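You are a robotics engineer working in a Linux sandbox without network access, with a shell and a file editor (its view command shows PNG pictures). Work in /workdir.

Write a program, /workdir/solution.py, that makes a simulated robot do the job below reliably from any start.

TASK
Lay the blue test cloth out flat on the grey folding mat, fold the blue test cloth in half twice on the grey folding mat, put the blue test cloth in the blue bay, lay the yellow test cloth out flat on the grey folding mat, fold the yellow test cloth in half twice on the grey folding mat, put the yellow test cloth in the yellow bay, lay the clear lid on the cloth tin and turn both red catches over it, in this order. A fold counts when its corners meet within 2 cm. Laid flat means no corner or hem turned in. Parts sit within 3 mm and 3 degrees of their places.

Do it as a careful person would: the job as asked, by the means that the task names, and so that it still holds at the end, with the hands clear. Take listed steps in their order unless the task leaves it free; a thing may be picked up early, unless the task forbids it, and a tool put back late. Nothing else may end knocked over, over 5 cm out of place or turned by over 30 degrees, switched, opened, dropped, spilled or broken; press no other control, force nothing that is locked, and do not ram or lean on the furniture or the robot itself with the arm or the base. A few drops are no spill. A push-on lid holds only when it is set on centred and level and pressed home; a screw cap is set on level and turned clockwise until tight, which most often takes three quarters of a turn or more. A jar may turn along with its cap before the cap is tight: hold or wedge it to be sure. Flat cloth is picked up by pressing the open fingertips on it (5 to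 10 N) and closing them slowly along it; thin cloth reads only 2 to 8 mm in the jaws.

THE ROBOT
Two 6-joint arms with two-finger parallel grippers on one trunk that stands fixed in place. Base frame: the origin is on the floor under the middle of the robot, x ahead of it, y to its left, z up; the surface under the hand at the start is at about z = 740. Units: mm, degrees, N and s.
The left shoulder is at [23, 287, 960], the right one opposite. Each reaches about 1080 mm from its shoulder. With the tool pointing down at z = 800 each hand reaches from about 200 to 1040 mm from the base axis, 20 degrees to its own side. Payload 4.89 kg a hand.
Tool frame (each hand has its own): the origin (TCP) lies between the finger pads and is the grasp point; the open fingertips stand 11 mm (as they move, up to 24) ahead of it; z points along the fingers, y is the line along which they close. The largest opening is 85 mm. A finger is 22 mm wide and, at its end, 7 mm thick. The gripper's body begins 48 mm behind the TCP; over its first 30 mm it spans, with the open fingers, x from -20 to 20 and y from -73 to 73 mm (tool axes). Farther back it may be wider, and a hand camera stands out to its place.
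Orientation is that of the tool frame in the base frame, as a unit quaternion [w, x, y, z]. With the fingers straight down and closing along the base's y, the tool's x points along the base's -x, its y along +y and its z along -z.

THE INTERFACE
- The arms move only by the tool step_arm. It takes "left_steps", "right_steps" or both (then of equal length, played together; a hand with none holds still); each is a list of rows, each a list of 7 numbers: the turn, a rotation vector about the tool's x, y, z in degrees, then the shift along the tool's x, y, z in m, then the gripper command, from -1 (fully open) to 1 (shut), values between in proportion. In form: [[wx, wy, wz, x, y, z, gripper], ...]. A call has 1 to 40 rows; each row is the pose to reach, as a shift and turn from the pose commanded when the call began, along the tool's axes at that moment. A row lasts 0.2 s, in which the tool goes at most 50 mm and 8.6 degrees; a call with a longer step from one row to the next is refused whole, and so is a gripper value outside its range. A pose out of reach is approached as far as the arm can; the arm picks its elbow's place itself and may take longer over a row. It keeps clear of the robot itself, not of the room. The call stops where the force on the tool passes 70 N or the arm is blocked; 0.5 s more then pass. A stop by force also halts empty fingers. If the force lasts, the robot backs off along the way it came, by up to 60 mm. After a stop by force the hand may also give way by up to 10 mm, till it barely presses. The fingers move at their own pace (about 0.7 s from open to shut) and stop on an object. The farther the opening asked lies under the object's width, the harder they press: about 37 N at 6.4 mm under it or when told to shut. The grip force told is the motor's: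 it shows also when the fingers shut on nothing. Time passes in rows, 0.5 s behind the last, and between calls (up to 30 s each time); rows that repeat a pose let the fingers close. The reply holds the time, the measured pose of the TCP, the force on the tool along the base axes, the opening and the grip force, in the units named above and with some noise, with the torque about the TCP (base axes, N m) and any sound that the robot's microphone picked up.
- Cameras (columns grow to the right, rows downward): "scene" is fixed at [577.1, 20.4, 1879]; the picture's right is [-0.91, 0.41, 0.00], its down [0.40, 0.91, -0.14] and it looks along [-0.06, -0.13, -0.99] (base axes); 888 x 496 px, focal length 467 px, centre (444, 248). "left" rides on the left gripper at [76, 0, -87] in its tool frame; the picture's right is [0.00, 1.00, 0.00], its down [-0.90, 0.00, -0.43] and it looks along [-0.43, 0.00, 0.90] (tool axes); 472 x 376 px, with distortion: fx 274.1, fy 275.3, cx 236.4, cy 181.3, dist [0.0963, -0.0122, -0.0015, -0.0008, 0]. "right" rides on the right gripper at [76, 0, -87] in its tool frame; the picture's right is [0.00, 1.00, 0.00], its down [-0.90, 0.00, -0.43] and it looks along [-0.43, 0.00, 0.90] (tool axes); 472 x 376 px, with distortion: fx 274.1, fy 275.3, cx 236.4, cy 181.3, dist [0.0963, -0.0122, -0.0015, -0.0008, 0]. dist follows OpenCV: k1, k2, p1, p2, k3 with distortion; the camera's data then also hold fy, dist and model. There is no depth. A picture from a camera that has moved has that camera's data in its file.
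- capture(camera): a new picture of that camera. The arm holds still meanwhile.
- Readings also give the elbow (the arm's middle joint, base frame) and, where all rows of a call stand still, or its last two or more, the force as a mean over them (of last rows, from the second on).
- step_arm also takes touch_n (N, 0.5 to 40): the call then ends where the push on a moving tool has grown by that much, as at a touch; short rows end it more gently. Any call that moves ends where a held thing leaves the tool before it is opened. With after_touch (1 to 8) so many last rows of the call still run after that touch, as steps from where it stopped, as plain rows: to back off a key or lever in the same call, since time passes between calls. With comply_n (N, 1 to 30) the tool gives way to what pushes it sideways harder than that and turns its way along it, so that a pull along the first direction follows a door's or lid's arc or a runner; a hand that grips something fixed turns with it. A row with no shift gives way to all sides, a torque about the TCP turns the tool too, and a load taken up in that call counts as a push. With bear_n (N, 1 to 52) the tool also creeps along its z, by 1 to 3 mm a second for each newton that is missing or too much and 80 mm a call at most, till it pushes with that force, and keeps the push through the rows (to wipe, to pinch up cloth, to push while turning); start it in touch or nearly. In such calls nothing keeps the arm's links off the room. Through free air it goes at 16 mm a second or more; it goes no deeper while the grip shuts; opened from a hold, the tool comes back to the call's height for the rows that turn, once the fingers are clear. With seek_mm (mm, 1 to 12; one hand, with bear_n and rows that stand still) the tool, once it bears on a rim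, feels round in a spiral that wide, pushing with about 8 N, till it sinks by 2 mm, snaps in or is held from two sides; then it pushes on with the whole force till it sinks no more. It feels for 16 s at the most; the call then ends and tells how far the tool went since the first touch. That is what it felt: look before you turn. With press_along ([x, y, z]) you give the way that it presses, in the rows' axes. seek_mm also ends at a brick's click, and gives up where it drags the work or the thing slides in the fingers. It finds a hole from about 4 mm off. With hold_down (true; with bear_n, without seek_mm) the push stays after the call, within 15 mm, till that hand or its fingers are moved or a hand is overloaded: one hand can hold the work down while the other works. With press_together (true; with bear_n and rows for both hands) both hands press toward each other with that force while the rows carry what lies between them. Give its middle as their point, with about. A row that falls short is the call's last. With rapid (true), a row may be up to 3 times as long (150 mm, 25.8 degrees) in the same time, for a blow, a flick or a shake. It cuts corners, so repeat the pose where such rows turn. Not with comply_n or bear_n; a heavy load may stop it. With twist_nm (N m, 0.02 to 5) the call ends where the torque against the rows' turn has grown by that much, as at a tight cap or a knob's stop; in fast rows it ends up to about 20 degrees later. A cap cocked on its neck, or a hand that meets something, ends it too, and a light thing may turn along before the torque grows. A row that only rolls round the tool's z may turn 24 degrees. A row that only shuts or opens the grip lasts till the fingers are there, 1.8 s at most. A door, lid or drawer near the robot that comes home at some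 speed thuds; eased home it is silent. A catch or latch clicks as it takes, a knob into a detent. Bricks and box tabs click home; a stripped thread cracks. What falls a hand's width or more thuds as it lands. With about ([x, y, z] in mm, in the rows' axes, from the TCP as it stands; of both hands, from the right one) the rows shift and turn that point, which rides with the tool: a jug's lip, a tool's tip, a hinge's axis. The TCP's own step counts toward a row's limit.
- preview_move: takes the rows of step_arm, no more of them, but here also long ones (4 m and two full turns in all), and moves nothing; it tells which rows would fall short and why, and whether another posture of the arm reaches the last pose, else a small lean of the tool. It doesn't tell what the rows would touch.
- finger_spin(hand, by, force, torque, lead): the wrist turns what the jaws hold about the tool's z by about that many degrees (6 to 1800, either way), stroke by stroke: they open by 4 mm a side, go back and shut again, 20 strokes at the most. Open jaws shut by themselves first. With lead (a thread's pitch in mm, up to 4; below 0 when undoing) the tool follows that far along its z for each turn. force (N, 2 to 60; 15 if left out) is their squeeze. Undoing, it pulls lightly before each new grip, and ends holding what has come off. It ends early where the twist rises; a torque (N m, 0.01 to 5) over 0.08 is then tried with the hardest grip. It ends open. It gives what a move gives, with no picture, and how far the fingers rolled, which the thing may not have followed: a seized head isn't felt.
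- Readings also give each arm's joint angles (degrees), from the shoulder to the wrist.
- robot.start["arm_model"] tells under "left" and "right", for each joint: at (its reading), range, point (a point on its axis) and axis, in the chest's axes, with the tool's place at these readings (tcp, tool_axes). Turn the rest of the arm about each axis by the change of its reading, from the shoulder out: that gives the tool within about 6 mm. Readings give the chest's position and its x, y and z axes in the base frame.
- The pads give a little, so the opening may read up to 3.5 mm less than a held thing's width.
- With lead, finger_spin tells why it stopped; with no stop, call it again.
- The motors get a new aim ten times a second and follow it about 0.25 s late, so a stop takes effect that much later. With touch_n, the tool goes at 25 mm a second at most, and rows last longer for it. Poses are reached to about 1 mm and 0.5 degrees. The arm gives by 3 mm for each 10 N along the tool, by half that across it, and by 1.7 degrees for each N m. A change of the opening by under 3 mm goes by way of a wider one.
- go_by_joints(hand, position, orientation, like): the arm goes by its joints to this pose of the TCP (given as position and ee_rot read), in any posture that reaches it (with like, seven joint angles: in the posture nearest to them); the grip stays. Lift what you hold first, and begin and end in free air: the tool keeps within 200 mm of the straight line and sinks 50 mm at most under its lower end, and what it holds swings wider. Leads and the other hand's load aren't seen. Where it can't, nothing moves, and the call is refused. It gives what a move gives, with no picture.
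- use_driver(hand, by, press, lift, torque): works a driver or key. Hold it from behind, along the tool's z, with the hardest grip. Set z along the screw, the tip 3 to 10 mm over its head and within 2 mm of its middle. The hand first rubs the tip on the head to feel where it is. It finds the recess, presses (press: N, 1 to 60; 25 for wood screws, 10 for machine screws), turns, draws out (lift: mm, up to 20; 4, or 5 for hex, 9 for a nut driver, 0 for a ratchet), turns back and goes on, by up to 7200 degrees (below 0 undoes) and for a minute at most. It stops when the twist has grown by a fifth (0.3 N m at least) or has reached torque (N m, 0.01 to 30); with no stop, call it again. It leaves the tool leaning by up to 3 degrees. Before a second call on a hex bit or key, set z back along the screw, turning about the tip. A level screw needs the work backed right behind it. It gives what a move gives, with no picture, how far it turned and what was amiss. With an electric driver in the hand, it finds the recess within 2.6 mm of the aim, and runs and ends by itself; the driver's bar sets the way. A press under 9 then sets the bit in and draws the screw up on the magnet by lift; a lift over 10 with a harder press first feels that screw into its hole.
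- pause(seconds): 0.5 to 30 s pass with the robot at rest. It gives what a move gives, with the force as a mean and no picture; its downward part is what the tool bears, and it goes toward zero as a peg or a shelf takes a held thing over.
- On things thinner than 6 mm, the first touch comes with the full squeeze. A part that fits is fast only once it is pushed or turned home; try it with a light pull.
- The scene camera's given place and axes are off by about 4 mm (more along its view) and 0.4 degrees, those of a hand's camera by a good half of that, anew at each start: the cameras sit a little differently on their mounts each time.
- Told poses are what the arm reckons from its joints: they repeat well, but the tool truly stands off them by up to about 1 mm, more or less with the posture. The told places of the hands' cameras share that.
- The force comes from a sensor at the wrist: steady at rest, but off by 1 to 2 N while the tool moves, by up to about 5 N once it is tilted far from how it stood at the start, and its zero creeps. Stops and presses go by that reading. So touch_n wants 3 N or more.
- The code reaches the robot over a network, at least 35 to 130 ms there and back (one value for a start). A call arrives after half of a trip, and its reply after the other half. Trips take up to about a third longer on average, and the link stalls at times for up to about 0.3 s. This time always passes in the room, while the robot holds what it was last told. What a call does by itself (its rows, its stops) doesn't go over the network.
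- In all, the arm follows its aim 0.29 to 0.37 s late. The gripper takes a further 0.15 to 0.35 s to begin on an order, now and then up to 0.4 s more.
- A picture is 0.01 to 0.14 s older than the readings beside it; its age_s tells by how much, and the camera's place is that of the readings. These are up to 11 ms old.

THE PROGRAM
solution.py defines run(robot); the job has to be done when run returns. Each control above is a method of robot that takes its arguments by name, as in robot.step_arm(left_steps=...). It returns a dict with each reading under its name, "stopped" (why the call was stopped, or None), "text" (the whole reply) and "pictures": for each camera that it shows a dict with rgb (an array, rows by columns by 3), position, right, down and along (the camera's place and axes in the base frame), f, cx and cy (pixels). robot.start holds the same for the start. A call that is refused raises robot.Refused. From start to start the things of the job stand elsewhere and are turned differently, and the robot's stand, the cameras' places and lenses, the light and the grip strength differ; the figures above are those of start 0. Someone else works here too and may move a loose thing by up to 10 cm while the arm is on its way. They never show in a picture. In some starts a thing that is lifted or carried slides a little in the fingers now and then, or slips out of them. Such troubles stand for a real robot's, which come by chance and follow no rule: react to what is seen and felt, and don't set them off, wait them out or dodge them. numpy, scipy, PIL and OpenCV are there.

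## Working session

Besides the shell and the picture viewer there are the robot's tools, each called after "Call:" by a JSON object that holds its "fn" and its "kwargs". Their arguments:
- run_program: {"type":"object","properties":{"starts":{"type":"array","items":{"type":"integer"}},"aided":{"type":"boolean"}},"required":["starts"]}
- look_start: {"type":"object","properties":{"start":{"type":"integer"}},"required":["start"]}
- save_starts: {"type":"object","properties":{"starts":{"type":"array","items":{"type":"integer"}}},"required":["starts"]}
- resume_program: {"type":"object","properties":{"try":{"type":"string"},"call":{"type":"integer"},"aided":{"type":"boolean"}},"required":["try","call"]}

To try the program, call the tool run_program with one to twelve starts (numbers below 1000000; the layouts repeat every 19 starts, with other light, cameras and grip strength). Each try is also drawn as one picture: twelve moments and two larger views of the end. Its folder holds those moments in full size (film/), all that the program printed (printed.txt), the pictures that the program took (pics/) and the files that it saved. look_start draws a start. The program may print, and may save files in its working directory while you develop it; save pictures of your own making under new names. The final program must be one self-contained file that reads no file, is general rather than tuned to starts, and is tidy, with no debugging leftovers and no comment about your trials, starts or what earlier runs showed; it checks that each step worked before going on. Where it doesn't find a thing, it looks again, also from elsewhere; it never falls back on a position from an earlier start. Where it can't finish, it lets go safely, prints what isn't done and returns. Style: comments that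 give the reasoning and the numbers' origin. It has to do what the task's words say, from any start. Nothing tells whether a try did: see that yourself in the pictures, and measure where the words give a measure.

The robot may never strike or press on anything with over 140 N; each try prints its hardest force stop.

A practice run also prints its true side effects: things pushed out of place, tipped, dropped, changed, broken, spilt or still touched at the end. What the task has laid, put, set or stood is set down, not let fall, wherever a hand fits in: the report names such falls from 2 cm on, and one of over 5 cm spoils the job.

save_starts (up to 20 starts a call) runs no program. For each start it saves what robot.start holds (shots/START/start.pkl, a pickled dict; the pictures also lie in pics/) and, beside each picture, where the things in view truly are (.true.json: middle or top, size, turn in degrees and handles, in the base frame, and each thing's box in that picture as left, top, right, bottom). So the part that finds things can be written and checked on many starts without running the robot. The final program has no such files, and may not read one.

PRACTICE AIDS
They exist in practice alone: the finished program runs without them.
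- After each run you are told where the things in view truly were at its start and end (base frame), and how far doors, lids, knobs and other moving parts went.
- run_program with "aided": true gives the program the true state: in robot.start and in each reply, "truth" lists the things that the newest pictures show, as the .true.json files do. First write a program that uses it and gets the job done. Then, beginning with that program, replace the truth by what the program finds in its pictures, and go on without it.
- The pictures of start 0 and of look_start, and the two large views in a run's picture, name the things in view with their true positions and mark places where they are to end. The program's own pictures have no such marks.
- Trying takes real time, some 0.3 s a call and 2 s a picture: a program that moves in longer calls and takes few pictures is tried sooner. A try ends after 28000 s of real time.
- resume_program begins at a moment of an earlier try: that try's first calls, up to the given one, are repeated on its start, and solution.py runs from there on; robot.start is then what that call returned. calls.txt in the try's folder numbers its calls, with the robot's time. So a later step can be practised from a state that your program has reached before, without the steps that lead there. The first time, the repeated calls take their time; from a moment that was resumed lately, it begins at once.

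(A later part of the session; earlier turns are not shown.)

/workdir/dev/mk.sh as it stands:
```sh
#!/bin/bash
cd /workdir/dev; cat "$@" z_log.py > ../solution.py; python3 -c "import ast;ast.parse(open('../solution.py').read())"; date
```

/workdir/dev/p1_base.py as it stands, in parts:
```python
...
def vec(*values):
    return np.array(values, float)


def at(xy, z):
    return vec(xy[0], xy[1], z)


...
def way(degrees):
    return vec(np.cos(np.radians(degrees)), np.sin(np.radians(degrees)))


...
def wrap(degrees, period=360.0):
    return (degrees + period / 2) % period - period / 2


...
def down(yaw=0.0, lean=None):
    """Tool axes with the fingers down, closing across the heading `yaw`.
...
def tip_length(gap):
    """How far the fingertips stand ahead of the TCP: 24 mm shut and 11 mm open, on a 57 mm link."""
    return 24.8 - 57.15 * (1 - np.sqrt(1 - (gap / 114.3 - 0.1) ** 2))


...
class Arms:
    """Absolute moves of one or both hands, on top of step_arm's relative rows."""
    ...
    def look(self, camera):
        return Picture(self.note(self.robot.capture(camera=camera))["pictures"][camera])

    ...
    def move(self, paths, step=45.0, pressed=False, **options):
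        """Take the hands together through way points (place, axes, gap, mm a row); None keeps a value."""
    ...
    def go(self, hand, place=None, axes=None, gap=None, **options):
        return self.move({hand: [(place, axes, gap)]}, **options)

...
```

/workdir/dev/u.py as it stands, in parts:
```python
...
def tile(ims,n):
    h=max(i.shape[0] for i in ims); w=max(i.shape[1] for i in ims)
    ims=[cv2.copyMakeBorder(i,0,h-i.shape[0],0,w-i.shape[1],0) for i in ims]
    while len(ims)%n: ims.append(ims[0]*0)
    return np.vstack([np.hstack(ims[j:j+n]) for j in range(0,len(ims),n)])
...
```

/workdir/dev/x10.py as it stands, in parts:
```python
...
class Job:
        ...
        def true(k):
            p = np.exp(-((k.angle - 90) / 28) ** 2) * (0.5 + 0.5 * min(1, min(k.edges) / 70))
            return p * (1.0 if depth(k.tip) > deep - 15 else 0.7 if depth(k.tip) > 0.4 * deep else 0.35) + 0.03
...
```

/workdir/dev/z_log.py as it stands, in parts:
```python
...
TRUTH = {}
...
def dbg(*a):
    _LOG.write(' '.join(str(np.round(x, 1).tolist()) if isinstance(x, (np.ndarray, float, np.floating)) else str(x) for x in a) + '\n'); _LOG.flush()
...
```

```bash
cd /workdir/dev; cat u.py; cat raw.py two.py allv.py; ls ../shots/1 ../shots/1/pics; python3 -c "
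import json
t=json.load(open('../shots/1/pics/000_scene.true.json'))
t=t['things'] if isinstance(t,dict) else t
for o in t: print(json.dumps(o)[:700])
"
```

```text
import cv2,numpy as np,pickle,json
def project(p,P):
    P=np.asarray(P,float); d=P-np.asarray(p['position'])
    z=d@np.asarray(p['along']); x=d@np.asarray(p['right'])/z; y=d@np.asarray(p['down'])/z
    if 'dist' in p:
        k1,k2,p1,p2,k3=p['dist']; r2=np.minimum(x*x+y*y,3); g=1+k1*r2+k2*r2*r2+k3*r2**3
        x,y=x*g+2*p1*x*y+p2*(r2+2*x*x),y*g+p1*(r2+2*y*y)+2*p2*x*y
    u=p['cx']+p['f']*x; v=p['cy']+p.get('fy',p['f'])*y
    return np.stack([np.where(z>0,u,-1e4),np.where(z>0,v,-1e4)],-1)
def ortho(p,x0,x1,y0,y1,z,s=1.0,grid=0):
    xs=np.arange(x1,x0,-s); ys=np.arange(y1,y0,-s)
    X,Y=np.meshgrid(xs,ys,indexing='ij')
    uv=project(p,np.stack([X,Y,np.full_like(X,z,dtype=float)],-1)).astype(np.float32)
    im=cv2.remap(np.ascontiguousarray(p['rgb'][:,:,::-1]),uv[...,0],uv[...,1],cv2.INTER_CUBIC)
    if grid:
        for x in range(int(np.ceil(x0/grid))*grid,int(x1),grid):
            r=int((x1-x)/s); cv2.line(im,(0,r),(12,r),(0,0,255)); cv2.putText(im,str(x),(14,r+4),0,.4,(0,255,255))
            for y in range(int(np.ceil(y0/grid))*grid,int(y1),grid):
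                c=int((y1-y)/s); cv2.circle(im,(c,r),1,(0,0,255),-1)
        for y in range(int(np.ceil(y0/grid))*grid,int(y1),grid):
            c=int((y1-y)/s); cv2.line(im,(c,0),(c,12),(0,0,255)); cv2.putText(im,str(y),(c-12,24),0,.4,(0,255,255))
    return im
def loadpic(path):
    p=json.load(open(path[:-4]+'.json')); p['rgb']=cv2.imread(path)[:,:,::-1].copy(); return p
def tile(ims,n):
    h=max(i.shape[0] for i in ims); w=max(i.shape[1] for i in ims)
    ims=[cv2.copyMakeBorder(i,0,h-i.shape[0],0,w-i.shape[1],0) for i in ims]
    while len(ims)%n: ims.append(ims[0]*0)
    return np.vstack([np.hstack(ims[j:j+n]) for j in range(0,len(ims),n)])
import glob
def caps(d):
    out=[]
    with open(d+'/caps.pkl','rb') as f:
        while True:
            try: c=pickle.load(f)
            except EOFError: break
            c['pic']['rgb']=cv2.imdecode(c['pic']['png'],1); out.append(c)
    return out
def rundirs(pat): return sorted(glob.glob(f'/workdir/runs/{pat}*'),key=lambda s:(s.split('/')[-1][:3],int(s.split('start')[-1].split('_')[0])))
def clothview(c,name=None,half=190,s=1.3,label='',z=745):
    ts=[t for n,t in c['truth'].items() if 'test cloth' in n and (name is None or name in n)]
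    if not ts: return np.zeros((10,10,3),np.uint8)
    t=min(ts,key=lambda t:t['centre'][0])
    x,y,_=t['centre']
    im=ortho(c['pic'],x-half,x+half,y-half,y+half,z,s)
    for k,o in enumerate(t['own_corners']):
        q=(int((y+half-o[1])/s),int((x+half-o[0])/s)); cv2.circle(im,q,2,(0,0,255),-1); cv2.putText(im,f'{k}:{int(o[2]-742)}',q,0,.4,(255,255,255))
    cv2.putText(im,label,(4,14),0,.5,(0,0,255),1)
    return im
import sys,os
from u import *
ims=[]; sel=[int(x) for x in sys.argv[2:]]; Z=float(os.environ.get('Z',1))
for d in rundirs(sys.argv[1]):
    for c in caps(d):
        if (sel and c['n'] not in sel) or (c['camera']=='scene' and not sel): continue
        im=c['pic']['rgb'][:,:,::-1].astype(np.float32); im=np.clip(255*(im/np.percentile(im,98))**0.75*0.85,0,255).astype(np.uint8).copy()
        if Z>1:
            h,w=im.shape[:2]; cy=int(os.environ.get('CY',200)); im=cv2.resize(im[cy-int(h/Z/2):cy+int(h/Z/2),int(w/2-w/Z/2):int(w/2+w/Z/2)],(w,h),interpolation=cv2.INTER_CUBIC)
        cv2.putText(im,str(c['n'])+c['camera'],(4,14),0,.5,(0,0,255),1); ims.append(im)
cv2.imwrite('v/s.jpg',tile(ims,3),[1,88])
import sys,os,re
from u import *
rs=sorted({os.path.basename(d)[:3] for d in glob.glob('/workdir/runs/*')})[-int(sys.argv[1]):]; n=int(sys.argv[2])
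ims=[]
for r in rs:
    for d in rundirs(r):
        for l in open(d+'/log.txt'):
            if re.search('TRUE|GRIP|STOP|Error|short|reach',l) and not re.search('TRUE (it|hang)',l): print(re.sub(r'\.0\b','',l.strip())[:260])
        cs=caps(d)
        for c in cs[-n:]:
            im=c['pic']['rgb'][:,:,::-1]
            if c is cs[-1]: im=clothview(c,None,half=110,s=.585,label=r)
            im=im.astype(np.float32); im=np.clip(255*(im/np.percentile(im,98))**0.75*0.85,0,255).astype(np.uint8).copy()
            ims.append(im)
cv2.imwrite('v/s.jpg',tile(ims,n),[1,85])
import sys
from u import *
ims=[]
for d in rundirs(sys.argv[1]):
    for c in caps(d):
        if c['camera']=='scene' or (len(sys.argv)>2 and c['n']<int(sys.argv[2])): continue
        ims.append(clothview(c,None,half=180,s=.9,label=d.split('/')[-1]+' '+str(c['n'])))
cv2.imwrite('v/s.jpg',tile(ims,4),[1,88])
../shots/1:
pics
start.pkl

../shots/1/pics:
000_left.json
000_left.png
000_left.true.json
000_right.json
000_right.png
000_right.true.json
000_scene.json
000_scene.png
000_scene.true.json
{"name": "blue test cloth", "centre": [909.0, 57.0, 754.0], "corners": [[1026.0, 97.0, 756.0], [869.0, 130.0, 745.0], [783.0, 14.0, 741.0], [973.0, -62.0, 755.0]], "top_z": 786.0, "own_corners": [[813.0, 61.0, 741.0], [783.0, 14.0, 741.0], [958.0, -65.0, 764.0], [996.0, 132.0, 745.0]], "lies_open": 0.4, "box": [264, 135, 353, 242]}
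{"name": "grey folding mat", "top": [595.0, -82.0, 742.0], "size": [476.0, 366.0], "yaw": -90.0}
{"name": "blue bay", "top": [550.0, -442.0, 744.0], "size": [174.0, 174.0], "yaw": -90.0}
{"name": "yellow test cloth", "centre": [966.0, -205.0, 757.0], "corners": [[1068.0, -213.0, 745.0], [907.0, -122.0, 747.0], [885.0, -204.0, 741.0], [1030.0, -317.0, 743.0]], "top_z": 795.0, "own_corners": [[936.0, -159.0, 740.0], [907.0, -245.0, 762.0], [1050.0, -291.0, 741.0], [1028.0, -160.0, 741.0]], "lies_open": 0.27, "box": [383, 83, 454, 174]}
{"name": "yellow bay", "top": [730.0, -442.0, 744.0], "size": [174.0, 174.0], "yaw": -90.0}
{"name": "clear tin lid", "centre": [609.0, 211.0, 759.0], "size": [184.0, 358.0, 34.0], "yaw": -13.0, "tilt": 0, "foot_top_z": [740.0, 777.0], "box": [190, 296, 358, 383]}
{"name": "cloth tin", "centre": [640.0, -442.0, 765.0], "size": [184.0, 402.0, 51.0], "yaw": -90.0, "tilt": 0, "foot_top_z": [740.0, 791.0], "box": [494, 154, 626, 339]}
{"name": "back turn catch", "centre": [832.0, -438.0, 800.0], "handles": [[832.0, -442.0, 804.0]], "moves": "turns", "axis": [0.0, 0.0, 1.0], "pivot": [832.0, -442.0, 792.0], "now": 0.0, "shut_open": [0.0, 90.0], "box": [523, 155, 542, 166]}
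{"name": "front turn catch", "centre": [448.0, -438.0, 800.0], "handles": [[448.0, -442.0, 804.0]], "moves": "turns", "axis": [0.0, 0.0, -1.0], "pivot": [448.0, -442.0, 792.0], "now": -0.0, "shut_open": [0.0, 90.0], "box": [574, 329, 594, 339]}
```

View /workdir/start0/pics/000_scene.png

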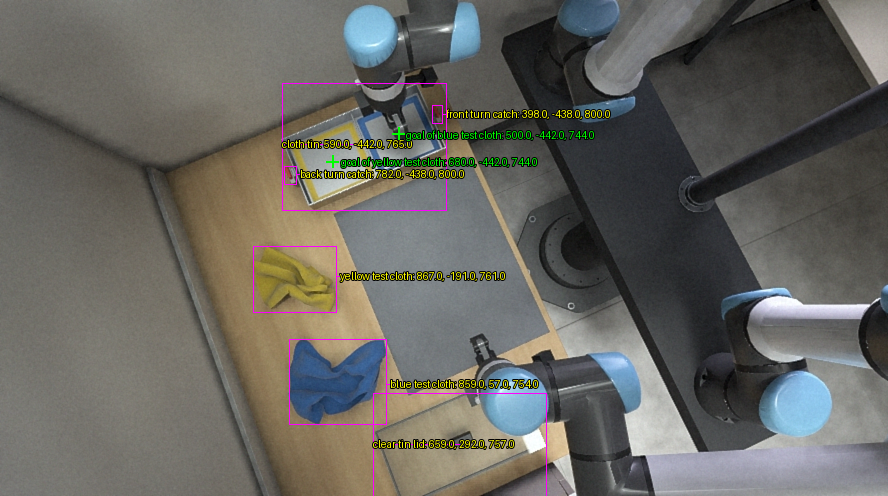

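```bash
cd /workdir/dev; cat > t4.py <<'EOF'
import json,pickle,glob
import numpy as np
def truth(s):
    T={}
    for c in ('left','right','scene'):
        try: t=json.load(open(f'../shots/{s}/pics/000_{c}.true.json'))
        except: continue
        t=t['things'] if isinstance(t,dict) else t
        for o in t: T[o['name']]=o
    return T
if __name__=='__main__':
  for s in range(19):
    T=truth(s); st=pickle.load(open(f'../shots/{s}/start.pkl','rb'))
    m=np.array(T['grey folding mat']['top'][:2]) if 'grey folding mat' in T else None
    l=T.get('clear tin lid')
    print(s,m,'lid',l and (np.array(l['centre'][:2])-m, l['centre'][2], l['yaw'],l['tilt']),'L',np.round(st['left_position']),'R',np.round(st['right_position']),'cam',np.round(st['pictures']['scene']['position']),round(st['pictures']['scene']['f']),st['pictures']['scene']['rgb'].shape[:2])
EOF
python3 t4.py; ls ../runs | head -20
```

```text
0 [545. -82.] lid (array([114., 374.]), 757.0, 89.0, 0) L [ 540.  147. 1025.] R [ 514. -379.  996.] cam [ 577.   20. 1879.] 467 (496, 888)
1 [595. -82.] lid (array([ 14., 293.]), 759.0, -13.0, 0) L [ 617.   97. 1018.] R [ 669. -410. 1026.] cam [ 614. -170. 2240.] 681 (496, 888)
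2 [ 495. -132.] lid (array([ 44., 259.]), 759.0, 171.0, 1) L [ 553.   91. 1046.] R [ 632. -470. 1019.] cam [ 493.  -64. 1869.] 522 (496, 888)
3 [ 595. -132.] lid (array([119., 367.]), 757.0, -88.0, 0) L [ 559.   39. 1040.] R [ 589. -424. 1053.] cam [ 788.  239. 1804.] 413 (496, 888)
4 [545. -82.] lid (array([ 83., 378.]), 757.0, 103.0, 0) L [632.  70. 999.] R [ 437. -352. 1036.] cam [ 970. -271. 2189.] 681 (496, 888)
5 [545. -82.] lid (array([ 71., 402.]), 757.0, -86.0, 0) L [ 553.   93. 1092.] R [ 649. -370. 1017.] cam [ 675.   13. 1898.] 404 (496, 888)
6 [595. -82.] lid (array([-22., 257.]), 759.0, -19.0, 1) L [ 539.  155. 1024.] R [ 451. -333. 1052.] cam [ 724. -440. 1832.] 472 (496, 888)
7 [495. -82.] lid (array([ 14., 266.]), 759.0, -165.0, 1) L [ 578.  160. 1063.] R [ 581. -422. 1060.] cam [ 286.   87. 1830.] 407 (496, 888)
8 [445. -82.] lid (array([-21., 279.]), 759.0, 175.0, 1) L [ 557.   60. 1020.] R [ 536. -389. 1089.] cam [ 572. -121. 1888.] 384 (496, 888)
9 [ 445. -132.] lid (array([110., 374.]), 757.0, -89.0, 0) L [ 561.    7. 1048.] R [ 531. -480. 1085.] cam [ 321. -195. 1859.] 436 (496, 888)
10 [ 495. -132.] lid (array([ 12., 258.]), 759.0, -166.0, 1) L [ 552.   98. 1010.] R [ 558. -474.  983.] cam [ 471. -242. 1872.] 411 (496, 888)
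11 [595. -82.] lid (array([113., 368.]), 757.0, 98.0, 0) L [ 539.  154. 1044.] R [ 630. -375. 1052.] cam [ 803.  285. 2187.] 586 (496, 888)
12 [ 495. -182.] lid (array([ 32., 261.]), 759.0, 161.0, 1) L [ 558.   43. 1023.] R [ 444. -438. 1033.] cam [ 520.  -27. 1873.] 463 (496, 888)
13 [545. -82.] lid (array([ 17., 323.]), 758.0, 90.0, 1) L [ 549.  116. 1091.] R [ 590. -416. 1076.] cam [ 824.  114. 1839.] 502 (496, 888)
14 [495. -82.] lid (array([188., 375.]), 757.0, 90.0, 0) L [ 546.  127. 1056.] R [ 599. -344. 1007.] cam [ 806.    2. 1851.] 457 (496, 888)
15 [545. -82.] lid (array([105., 356.]), 757.0, -84.0, 0) L [ 626.  186. 1064.] R [ 433. -356. 1046.] cam [ 442. -403. 1806.] 488 (496, 888)
16 [445. -82.] lid (array([100., 386.]), 757.0, -93.0, 0) L [ 550.  106. 1014.] R [ 427. -362.  998.] cam [ 624.  -43. 1885.] 459 (496, 888)
17 [545. -82.] lid (array([-38., 283.]), 759.0, 179.0, 1) L [ 548.  118. 1083.] R [ 500. -389. 1063.] cam [ 965.  -88. 1829.] 496 (496, 888)
18 [545. -82.] lid (array([125., 386.]), 757.0, -94.0, 0) L [ 554.   87. 1075.] R [ 532. -402. 1068.] cam [ 453.  282. 2188.] 578 (496, 888)
002_start0
003_start0
003_start3
003_start5
003_start9
004_start0
004_start14
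004_start15
004_start16
004_start3
004_start4
004_start5
004_start9
005_start16
006_start111
006_start16
006_start35
006_start54
006_start73
006_start92
```

```bash
cd /workdir/dev; for d in 002_start0 003_start0 003_start3; do echo $d; ls ../runs/$d ../runs/$d/pics | head -30; done; cat e1.py; cat e2.py
```

```text
002_start0
../runs/002_start0:
calls.txt
film
film.png
pics
printed.txt
solution.py

../runs/002_start0/pics:
000_left.json
000_left.png
000_right.json
000_right.png
000_scene.json
000_scene.png
002_right.json
002_right.png
003_left.json
003_left.png
005_right.json
005_right.png
006_left.json
006_left.png
009_left.json
009_left.png
013_left.json
013_left.png
015_left.json
015_left.png
017_scene.json
003_start0
../runs/003_start0:
calls.txt
film
film.png
pics
printed.txt
solution.py

../runs/003_start0/pics:
000_left.json
000_left.png
000_right.json
000_right.png
000_scene.json
000_scene.png
008_right.json
008_right.png
009_left.json
009_left.png
011_right.json
011_right.png
012_left.json
012_left.png
014_right.json
014_right.png
016_left.json
016_left.png
003_start3
../runs/003_start3:
calls.txt
film
film.png
pics
printed.txt
solution.py

../runs/003_start3/pics:
000_left.json
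000_left.png
000_right.json
000_right.png
000_scene.json
000_scene.png
008_right.json
008_right.png
009_left.json
009_left.png
011_right.json
011_right.png
012_left.json
012_left.png
015_right.json
015_right.png
016_left.json
016_left.png
def run(robot):
    b = Bot(robot)
    print(robot.start.get('truth'))
    T = b.truth
    rep=b.path({'right': [(V(430,-442,880), down(0))], 'left': [(V(659,292,900), down(0))]})
    print(rep['text'])
    b.cap('right'); b.cap('left')
    b.path({'right': [(V(760,-442,880), down(0))], 'left': [(V(830,57,900), down(0))]})
    b.cap('right'); b.cap('left')
    c = np.array(T['blue test cloth']['own_corners'][1])
    p = c + V(15,3,0)
    b.go('left', V(p[0],p[1],790), down(0), 0.0)
    b.cap('left')
    rep=b.go('left', V(p[0],p[1],740), touch_n=4, step=5)
    print(rep['text'])
    rows=[[0,0,0,0,0,0,g] for g in np.linspace(0,1,10)]+[[0,0,0,0,0,0,1]]*3
    rep=b.note(robot.step_arm(left_steps=rows,bear_n=7)); b.grip['left']=1
    print(rep['text'])
    b.cap('left')
    b.go('left', V(p[0],p[1],900))
    b.cap('left')
    b.go('left', V(600,0,1230))
    b.cap('scene'); b.cap('left')
    print(b.truth['blue test cloth'])
def run(robot):
    b = Bot(robot)
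    T = b.truth
    m = np.array(T['grey folding mat']['top'])
    name='blue test cloth'
    c = T[name]; oc = np.array(c['own_corners']); hc = np.array(c['corners'])
    sc = [np.linalg.norm(hc - o, axis=1).min() + (o[2]-741) + 0.02*o[0] for o in oc]
    o = oc[np.argmin(sc)]; d = unit((np.array(c['centre']) - o)[:2]); print('corner',np.argmin(sc))
    p = o[:2] + 16 * d
    pinch(b, 'left', p, wrap(ang(d), 180))
    print(b.last['text'])
    b.path({'left': [(V(*p, 1000),), (V(m[0]+150, m[1]+50, 1180), down(0))]})
    b.go('right', V(m[0]-40, m[1]-130, 1080), rz(45) @ ry(-50) @ DOWN)
    for yaw in (0, 60, 120):
        if yaw: b.go('left', None, down(yaw))
        b.cap('right'); b.cap('left'); print(b.truth[name])
    b.go('right', V(m[0]-40, m[1]-300, 1080), down(0))
    b.path({'left': [(V(m[0], m[1]-180, 1130), down(0)), (V(m[0], m[1]-170, 1080),),(V(m[0], m[1]-40, 880),None,None,30), (V(m[0], m[1]+150, 775),None,None,30), (None,None,G(40)),(None,None,G(40)),(None,None,G(40)),(V(m[0], m[1]+150, 850),), (V(m[0]-20, m[1], 1000),None,-1)]})
    b.cap('left'); print(b.truth[name])
```

```bash
cd /workdir/dev; python3 -c "
from u import *
ims=[cv2.resize(cv2.imread('../runs/002_start0/pics/'+n+'.png'),None,fx=1.6,fy=1.6,interpolation=cv2.INTER_CUBIC) for n in ('002_right','003_left','005_right','000_right')]
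cv2.imwrite('v/s.jpg',tile(ims,2),[1,90])"
```

```text
(no output)
```

View /workdir/dev/v/s.jpg

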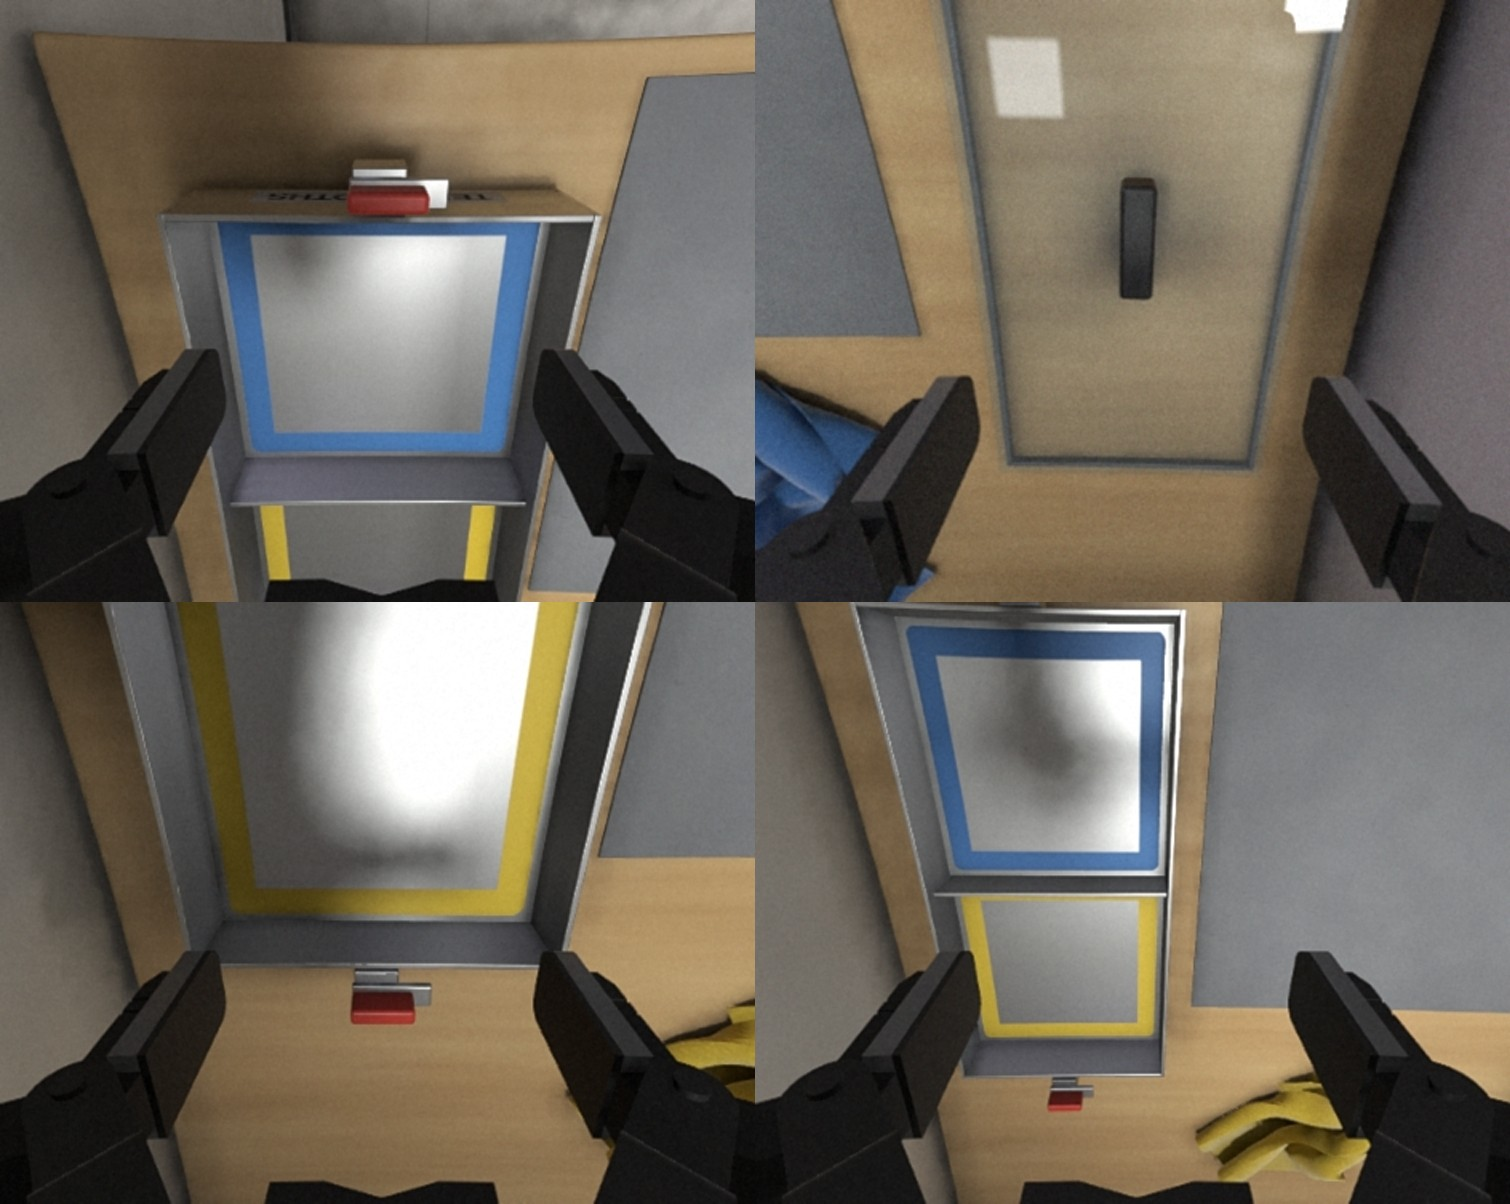

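```bash
cd /workdir/dev; head -c 1500 ../runs/002_start0/calls.txt; echo; grep -v truth ../runs/002_start0/printed.txt | tail -n +2 | head -30 | cut -c1-200; cat ../runs/002_start0/pics/002_right.json; echo; cat ../runs/002_start0/pics/005_right.json; python3 -c "
import pickle,numpy as np
st=pickle.load(open('../shots/0/start.pkl','rb'))
m=st['arm_model']['right']
for k,v in m.items(): print(k,v)"
```

```text
1 1.9 s step_arm
2 2.0 s capture
3 2.1 s capture
4 4.4 s step_arm
5 4.5 s capture
6 4.5 s capture
7 6.1 s step_arm
8 6.2 s capture
9 8.4 s step_arm
10 17.9 s step_arm
11 18.0 s capture
12 19.3 s step_arm
13 19.4 s capture
14 21.9 s step_arm
15 22.0 s capture
16 22.1 s capture

[1 2s t=1.9] path 6 stop=None pics=[] l: [659.2, 292.3, 899.9] F[0.3, -0.4, -0.3] g85.1 r: [429.8, -442.3, 879.8] F[0.2, -0.4, 0.3] g85.1
time_s: 1.9
left_position: [659.2, 292.3, 899.9]
left_ee_rot: [-0.002, 0.0, 1.0, -0.002]
left_ft_force: [0.3, -0.4, -0.3]
left_ft_torque: [0.07, 0.02, -0.02]
left_finger_gap: 85.1
left_gripper_force: 0.0
left_joint angles: [-0.7, 23.1, 0.0, 99.1, 122.0, 89.8, -0.7]
left_elbow: [227.1, 414.9, 1351.0]
right_position: [429.8, -442.3, 879.8]
right_ee_rot: [0.0, 0.0, 1.0, 0.001]
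right_ft_force: [0.2, -0.4, 0.3]
right_ft_torque: [0.08, 0.02, 0.01]
right_finger_gap: 85.1
right_gripper_force: 0.1
right_joint angles: [-24.7, -6.5, 0.0, 138.1, 131.5, 89.9, -24.7]
right_elbow: [19.1, -393.8, 1381.8]
left joints allow a turn about the tool's z of: [170.0, -170.0]
right joints allow a turn about the tool's z of: [200.0, -150.0]
chest position: [0.0, 0.0, 959.9]
chest axes: [[1.0, 0.0, -0.0002], [0.0, 1.0, 0.0001], [0.0002, -0.0001, 1.0]]
[2 3s t=1.9] cap right stop=None pics=['right'] l: [659.2, 292.3, 899.9] F[0.3, -0.4, -0.3] g85.1 r: [429.8, -442.3, 879.8] F[0.2, -0.4, 0.3] g85.1
[3 3s t=1.9] cap left stop=None pics=['left'] l: [659.2, 292.3, 899.9] F[0.3, -0.4, -0.3] g85.1 r: [429.8, -442.3, 879.8] F[0.2, -0.4, 0.3] g85.1
[4 6s t=4.4] path 8 stop=stopped in row 8 (right hand): the arm was blocked; the commanded pose is now the measured one pics=[] l: [807.8, 87.1, 900.4] F[0.3, -0.3, -0.4] g85.1 r: [715.2, -441.1, 881.
[5 7s t=4.4] cap right stop=None pics=['right'] l: [807.8, 87.1, 900.4] F[0.3, -0.3, -0.4] g85.1 r: [715.2, -441.1, 881.7] F[0.2, -1.4, -0.3] g85.1
[6 7s t=4.4] cap left stop=None pics=['left'] l: [807.8, 87.1, 900.4] F[0.3, -0.3, -0.4] g85.1 r: [715.2, -441.1, 881.7] F[0.2, -1.4, -0.3] g85.1
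[7 9s t=6.1] path 4 stop=None pics=[] l: [747.8, 18.8, 790.1] F[0.5, -0.3, 0.4] g42.5 r: [715.2, -440.9, 880.5] F[-0.1, -0.1, 0.1] g85.1
[8 10s t=6.1] cap left stop=None pics=['left'] l: [747.8, 18.8, 790.1] F[0.5, -0.3, 0.4] g42.5 r: [715.2, -440.9, 880.5] F[-0.1, -0.1, 0.1] g85.1
[9 15s t=8.4] path 11 stop=stopped in row 8 (left hand): the force on the tool changed by as much as was asked; the commanded pose now lies on the row's line, as far along as the tool got pics=[] l: [
{"position": [352.9, -442.3, 967.4], "right": [0.0005, 1.0, 0.0016], "down": [0.9023, -0.0012, 0.4311], "along": [0.4311, 0.0013, -0.9023], "f": 274.1, "cx": 236.4, "cy": 181.3, "fy": 275.3, "dist": [0.0963, -0.0122, -0.0015, -0.0008, 0], "model": "radial", "age_s": 0.023}
{"position": [639.3, -440.8, 968.8], "right": [-0.0007, 1.0, -0.0023], "down": [0.9047, 0.0016, 0.4261], "along": [0.4261, -0.0019, -0.9047], "f": 274.1, "cx": 236.4, "cy": 181.3, "fy": 275.3, "dist": [0.0963, -0.0122, -0.0015, -0.0008, 0], "model": "radial", "age_s": 0.037}at [-11.95, -3.73, 0.0, 115.54, 111.75, 90.01, -11.93]
range [[-170.0, 170.0], [-95.0, 112.0], [0.0, 0.0], [2.0, 164.0], [-66.0, 273.0], [-170.0, 170.0], [-175.0, 175.0]]
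point [[60.0, -420.0, 0.0], [88.6, -285.0, 0.0], [88.6, -285.0, 0.0], [34.4, -407.4, 424.1], [390.5, -482.8, 278.4], [416.8, -358.5, 278.4], [514.5, -379.2, 178.3]]
axis [[0.0, 0.0, 1.0], [0.207, 0.9783, 0.0], [0.0, 0.0, 0.0], [0.207, 0.9783, 0.0], [-0.207, -0.9783, 0.0], [-0.9783, 0.207, 0.0012], [-0.0012, 0.0, -1.0]]
slides [False, False, False, False, False, False, False]
tcp [514.3, -379.2, 36.2]
tool_axes [[-1.0, 0.0004, 0.0012], [0.0004, 1.0, 0.0], [-0.0012, 0.0, -1.0]]
```

View /workdir/runs/002_start0/film.png

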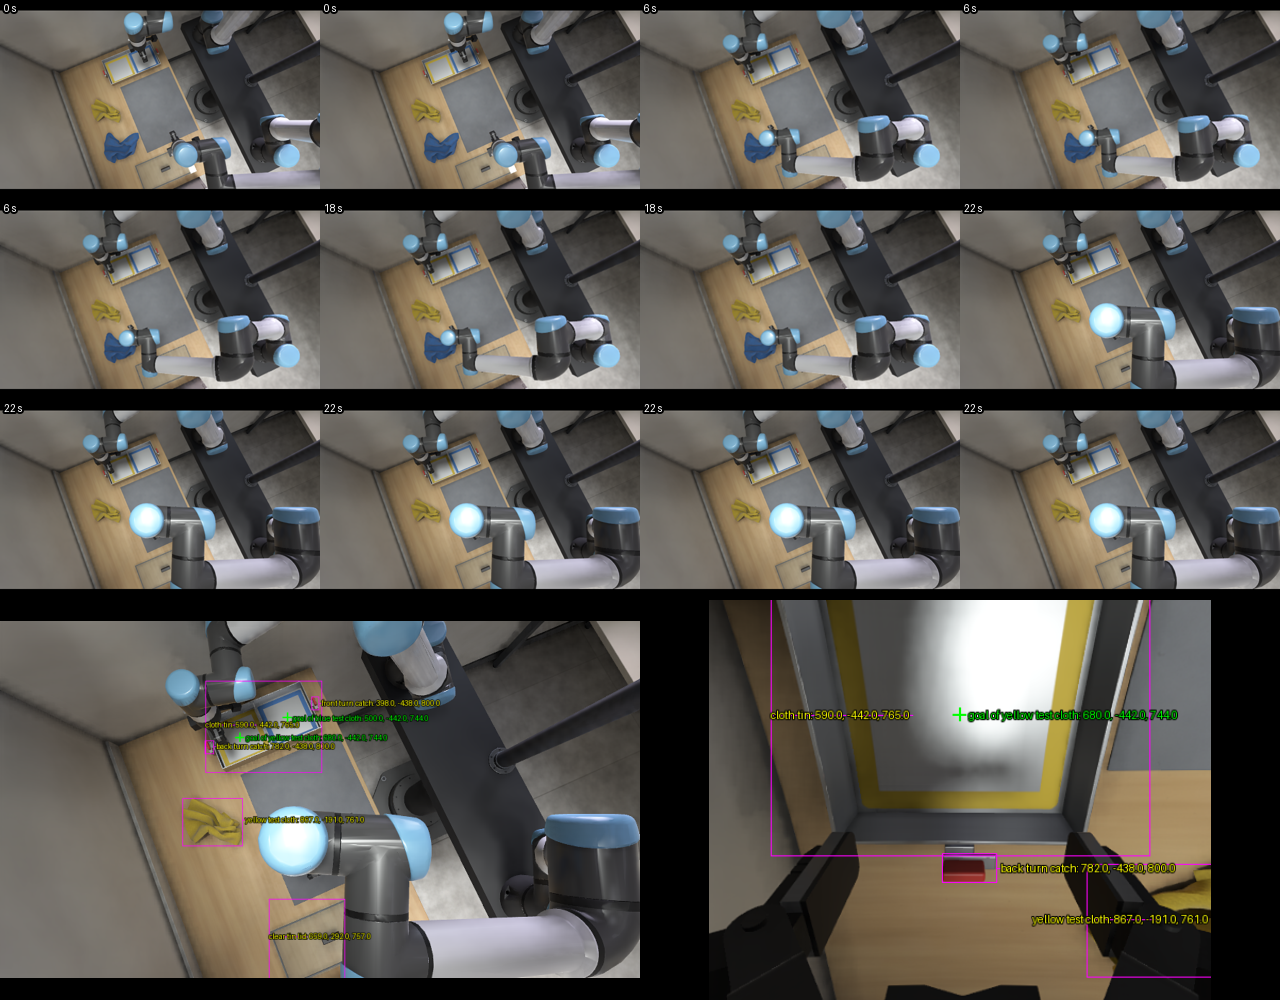

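```bash
cd /workdir/dev; cat > y1.py <<'EOF'
def eye(xy, z, height, yaw, lean, ahead=16.0):
    """pose whose camera is `height` above z and sees xy at `ahead` degrees off the tool axis"""
    axes = down(yaw, way(yaw) * lean)
    ray = down(yaw, way(yaw) * (lean + ahead))[:, 2]
    return at(xy, z) + ray * height / ray[2] - axes @ vec(76, 0, -87), axes, 85
def T(n, k): return np.array(TRUTH[n][k], float)
def run(robot):
    a = Arms(robot)
    a.move({'right': [eye(vec(520, -130), 742, 460, 0, -10)], 'left': [(vec(480, 290, 1100), down(0), 85)]})
    a.look('right'); a.look('scene')
    m = T('grey folding mat', 'top')[:2]
    a.move({'left': [eye(m + vec(60, 320), 742, 420, 0, -10)], 'right': [eye(m + vec(45, -360), 790, 290, -90, 8)]})
    a.look('left'); a.look('right')
    c, yaw = T('clear tin lid', 'centre'), wrap(TRUTH['clear tin lid']['yaw'] + 90, 180)
    a.move({'left': [eye(c, 765, 200, yaw, 0, 20)], 'right': [(at(m + vec(0, -200), 880), down(90, vec(0, 50)))]}); a.look('left')
    a.move({'left': [(at(c, 830), down(yaw), 50), (at(c, c[2] + 21), None, None, 20), (None, None, 0)]}); a.look('left')
    a.move({'left': [(at(c, 870), None, None, 20), (at(m + vec(0, 150), 900),), (None, down(0))]}); a.look('left'); a.look('right'); dbg(TRUTH['clear tin lid'])
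    a.move({'right': [(at(m + vec(0, -260), 1000), down(-90, vec(0, -8)))]})
    a.move({'left': [(at(m, 830),), (at(m, 790), None, None, 20)]})
    a.go('left', at(m, 770), step=4, touch_n=4)
    a.move({'left': [(None, None, 50), (at(m, 900),), (at(m + vec(-120, 340), 1020),)]})
    a.move({'right': [eye(m, 765, 200, -90, 8)]}); a.look('right'); dbg(TRUTH['clear tin lid'])
    c, yaw = T('clear tin lid', 'centre'), wrap(TRUTH['clear tin lid']['yaw'], 180); yaw = -90 + wrap(yaw + 90, 180)
    ax = down(yaw, way(yaw) * 8)
    a.move({'right': [(at(c, 830), ax, 85), (at(c, c[2] + 13), None, None, 20)]}); a.look('right')
    a.move({'right': [(None, None, 0)]}); a.look('right')
    a.move({'right': [(at(c, 860), None, None, 20)]}); a.look('right'); dbg(TRUTH['clear tin lid'])
    t = T('cloth tin', 'centre'); ax = down(-90, vec(0, -8))
    a.move({'right': [(at(t, 860), ax), (at(t, 832), None, None, 15), ()]}); a.look('right'); dbg(TRUTH['clear tin lid'])
    a.go('right', at(t, 800), step=3, touch_n=4); a.look('right'); dbg(TRUTH['clear tin lid'])
    a.move({'right': [(None, None, 85), (at(t, 880),), eye(t, 790, 290, -90, 8)]}); a.look('right'); dbg(TRUTH['clear tin lid'], TRUTH['cloth tin'])
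    for n in ('front turn catch', 'back turn catch'):
        p = T(n, 'pivot'); sg = T(n, 'axis')[2]; y0 = -90 if sg > 0 else 90
        a.move({'right': [eye(p + vec(0, 0, 0), 800, 170, y0, 8 if y0 < 0 else -8)]}); a.look('right')
        ax = lambda k: down(y0 + sg * k, vec(0, -8))
        tp = lambda z, k, g, st=None: (at(p, z) - ax(k)[:, 2] * tip_length(g), ax(k), g, st)
        a.move({'right': [tp(830, 0, 24), tp(799, 0, 24, 10)]}); a.look('right')
        a.move({'right': [tp(799, 0, 13), ()]})
        for k in (30, 60, 85, 100):
            a.move({'right': [tp(799, k, 13), ()]}); a.look('right'); dbg(k, TRUTH[n]['now'], a.state['right_ft_torque'], TRUTH['cloth tin']['centre'])
        a.move({'right': [tp(799, 90, 24), tp(880, 90, 24, 20)]})
    a.move({'right': [eye(t, 790, 290, -90, 8)]}); a.look('right'); dbg(TRUTH['clear tin lid'], TRUTH['cloth tin'])
EOF
./mk.sh p1_base.py p2_see.py y1.py
```

```text
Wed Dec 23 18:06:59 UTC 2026
```

Call:
{"fn": "run_program", "kwargs": {"starts": [1,9,12], "aided": true}}

```text
start 1: the program ran to its end; ended at 84 s after 61 calls; force stops 0; side effects: none; picture: runs/035_start1/film.png
truly, at the start (base frame, mm): blue test cloth middle [909.0, 57.0, 754.0], its own corners [[813.0, 61.0, 741.0], [783.0, 14.0, 741.0], [958.0, -65.0, 764.0], [996.0, 132.0, 745.0]], 40% lying open; grey folding mat top [595.0, -82.0, 742.0], turned -90.0 degrees; blue bay top [550.0, -442.0, 744.0], turned -90.0 degrees; yellow test cloth middle [966.0, -205.0, 757.0], its own corners [[936.0, -159.0, 740.0], [907.0, -245.0, 762.0], [1050.0, -291.0, 741.0], [1028.0, -160.0, 741.0]], 27% lying open; yellow bay top [730.0, -442.0, 744.0], turned -90.0 degrees; clear tin lid middle [609.0, 211.0, 759.0],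 turned -13.0 degrees; cloth tin middle [640.0, -442.0, 765.0], turned -90.0 degrees; back turn catch middle [832.0, -438.0, 800.0], turned to 0.0 degrees (shut 0.0, open 90.0); front turn catch middle [448.0, -438.0, 800.0], turned to -0.0 degrees (shut 0.0, open 90.0)
truly, at the end (base frame, mm): blue test cloth middle [909.0, 57.0, 754.0], its own corners [[813.0, 61.0, 741.0], [783.0, 14.0, 741.0], [958.0, -65.0, 764.0], [996.0, 132.0, 745.0]], 40% lying open; grey folding mat top [595.0, -82.0, 742.0], turned -90.0 degrees; blue bay top [549.0, -442.0, 744.0], turned -90.0 degrees; yellow test cloth middle [966.0, -205.0, 757.0], its own corners [[936.0, -159.0, 740.0], [907.0, -245.0, 762.0], [1050.0, -291.0, 741.0], [1028.0, -160.0, 741.0]], 27% lying open; yellow bay top [729.0, -442.0, 744.0], turned -90.0 degrees; clear tin lid middle [640.0, -442.0, 798.0], turned -90.0 degrees; cloth tin middle [639.0, -442.0, 765.0], turned -90.0 degrees; back turn catch middle [827.0, -442.0, 800.0], turned to 90.0 degrees (shut 0.0, open 90.0); front turn catch middle [450.0, -439.0, 800.0], turned to 33.9 degrees (shut 0.0, open 90.0)
truly, parts that move: back turn catch turns from 0 (shut) to 90 (open) degrees: 0 at the start, 0 to 90 on the way, 90 at the end; front turn catch turns from 0 (shut) to 90 (open) degrees: -0 at the start, -0 to 33.9 on the way, 33.9 at the end

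start 9: the program ran to its end; ended at 82 s after 61 calls; force stops 0; side effects: none; picture: runs/035_start9/film.png
truly, at the start (base frame, mm): blue test cloth middle [772.0, -14.0, 756.0], its own corners [[679.0, 9.0, 741.0], [704.0, -57.0, 741.0], [792.0, -111.0, 741.0], [906.0, 26.0, 747.0]], 38% lying open; grey folding mat top [445.0, -132.0, 742.0], turned -90.0 degrees; blue bay top [400.0, -492.0, 744.0], turned -90.0 degrees; yellow test cloth middle [795.0, -276.0, 756.0], its own corners [[775.0, -221.0, 741.0], [724.0, -292.0, 762.0], [822.0, -392.0, 743.0], [876.0, -258.0, 741.0]], 30% lying open; yellow bay top [580.0, -492.0, 744.0], turned -90.0 degrees; clear tin lid middle [555.0, 242.0, 757.0], turned -89.0 degrees; back turn catch middle [682.0, -488.0, 800.0], turned to 0.0 degrees (shut 0.0, open 90.0); cloth tin middle [490.0, -492.0, 765.0], turned -90.0 degrees; front turn catch middle [298.0, -488.0, 800.0], turned to -0.0 degrees (shut 0.0, open 90.0)
truly, at the end (base frame, mm): blue test cloth middle [772.0, -14.0, 756.0], its own corners [[679.0, 9.0, 741.0], [704.0, -57.0, 741.0], [792.0, -111.0, 741.0], [906.0, 26.0, 747.0]], 38% lying open; grey folding mat top [445.0, -132.0, 742.0], turned -90.0 degrees; blue bay top [400.0, -492.0, 744.0], turned -90.0 degrees; yellow test cloth middle [795.0, -276.0, 756.0], its own corners [[775.0, -221.0, 741.0], [724.0, -292.0, 762.0], [822.0, -392.0, 743.0], [876.0, -258.0, 741.0]], 30% lying open; yellow bay top [580.0, -492.0, 744.0], turned -90.0 degrees; clear tin lid middle [490.0, -493.0, 798.0], turned -90.0 degrees; cloth tin middle [490.0, -492.0, 765.0], turned -90.0 degrees; back turn catch middle [678.0, -492.0, 800.0], turned to 90.0 degrees (shut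 0.0, open 90.0); front turn catch middle [298.0, -488.0, 800.0], turned to 0.0 degrees (shut 0.0, open 90.0)
truly, parts that move: back turn catch turns from 0 (shut) to 90 (open) degrees: 0 at the start, 0 to 90 on the way, 90 at the end; front turn catch turns from 0 (shut) to 90 (open) degrees: -0 at the start, -0 to -0 on the way, 0 at the end

start 12: the program ran to its end; ended at 79 s after 61 calls; force stops 0; side effects: none; picture: runs/035_start12/film.png
truly, at the start (base frame, mm): blue test cloth middle [847.0, -9.0, 757.0], its own corners [[756.0, -13.0, 741.0], [760.0, -91.0, 741.0], [868.0, -118.0, 743.0], [964.0, 81.0, 743.0]], 40% lying open; grey folding mat top [495.0, -182.0, 742.0], turned -90.0 degrees; blue bay top [450.0, -542.0, 744.0], turned -90.0 degrees; yellow test cloth middle [796.0, -295.0, 756.0], its own corners [[789.0, -234.0, 740.0], [718.0, -294.0, 756.0], [820.0, -417.0, 741.0], [882.0, -293.0, 741.0]], 28% lying open; yellow bay top [630.0, -542.0, 744.0], turned -90.0 degrees; clear tin lid middle [527.0, 79.0, 759.0], turned 161.0 degrees; front turn catch middle [348.0, -538.0, 800.0], turned to -0.0 degrees (shut 0.0, open 90.0); cloth tin middle [540.0, -542.0, 765.0], turned -90.0 degrees; back turn catch middle [732.0, -538.0, 800.0], turned to 0.0 degrees (shut 0.0, open 90.0)
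truly, at the end (base frame, mm): blue test cloth middle [847.0, -9.0, 757.0], its own corners [[756.0, -13.0, 741.0], [760.0, -91.0, 741.0], [868.0, -118.0, 743.0], [964.0, 81.0, 743.0]], 40% lying open; grey folding mat top [495.0, -182.0, 742.0], turned -90.0 degrees; blue bay top [450.0, -542.0, 744.0], turned -90.0 degrees; yellow test cloth middle [796.0, -295.0, 756.0], its own corners [[789.0, -234.0, 740.0], [718.0, -294.0, 756.0], [820.0, -417.0, 741.0], [882.0, -293.0, 741.0]], 28% lying open; yellow bay top [630.0, -542.0, 744.0], turned -90.0 degrees; clear tin lid middle [497.0, -183.0, 759.0], turned 90.0 degrees; cloth tin middle [540.0, -542.0, 765.0], turned -90.0 degrees; back turn catch middle [727.0, -542.0, 800.0], turned to 90.0 degrees (shut 0.0, open 90.0); front turn catch middle [352.0, -541.0, 800.0], turned to 90.0 degrees (shut 0.0, open 90.0)
truly, parts that move: front turn catch turns from 0 (shut) to 90 (open) degrees: -0 at the start, -0 to 90 on the way, 90 at the end; back turn catch turns from 0 (shut) to 90 (open) degrees: 0 at the start, 0 to 90 on the way, 90 at the end
```

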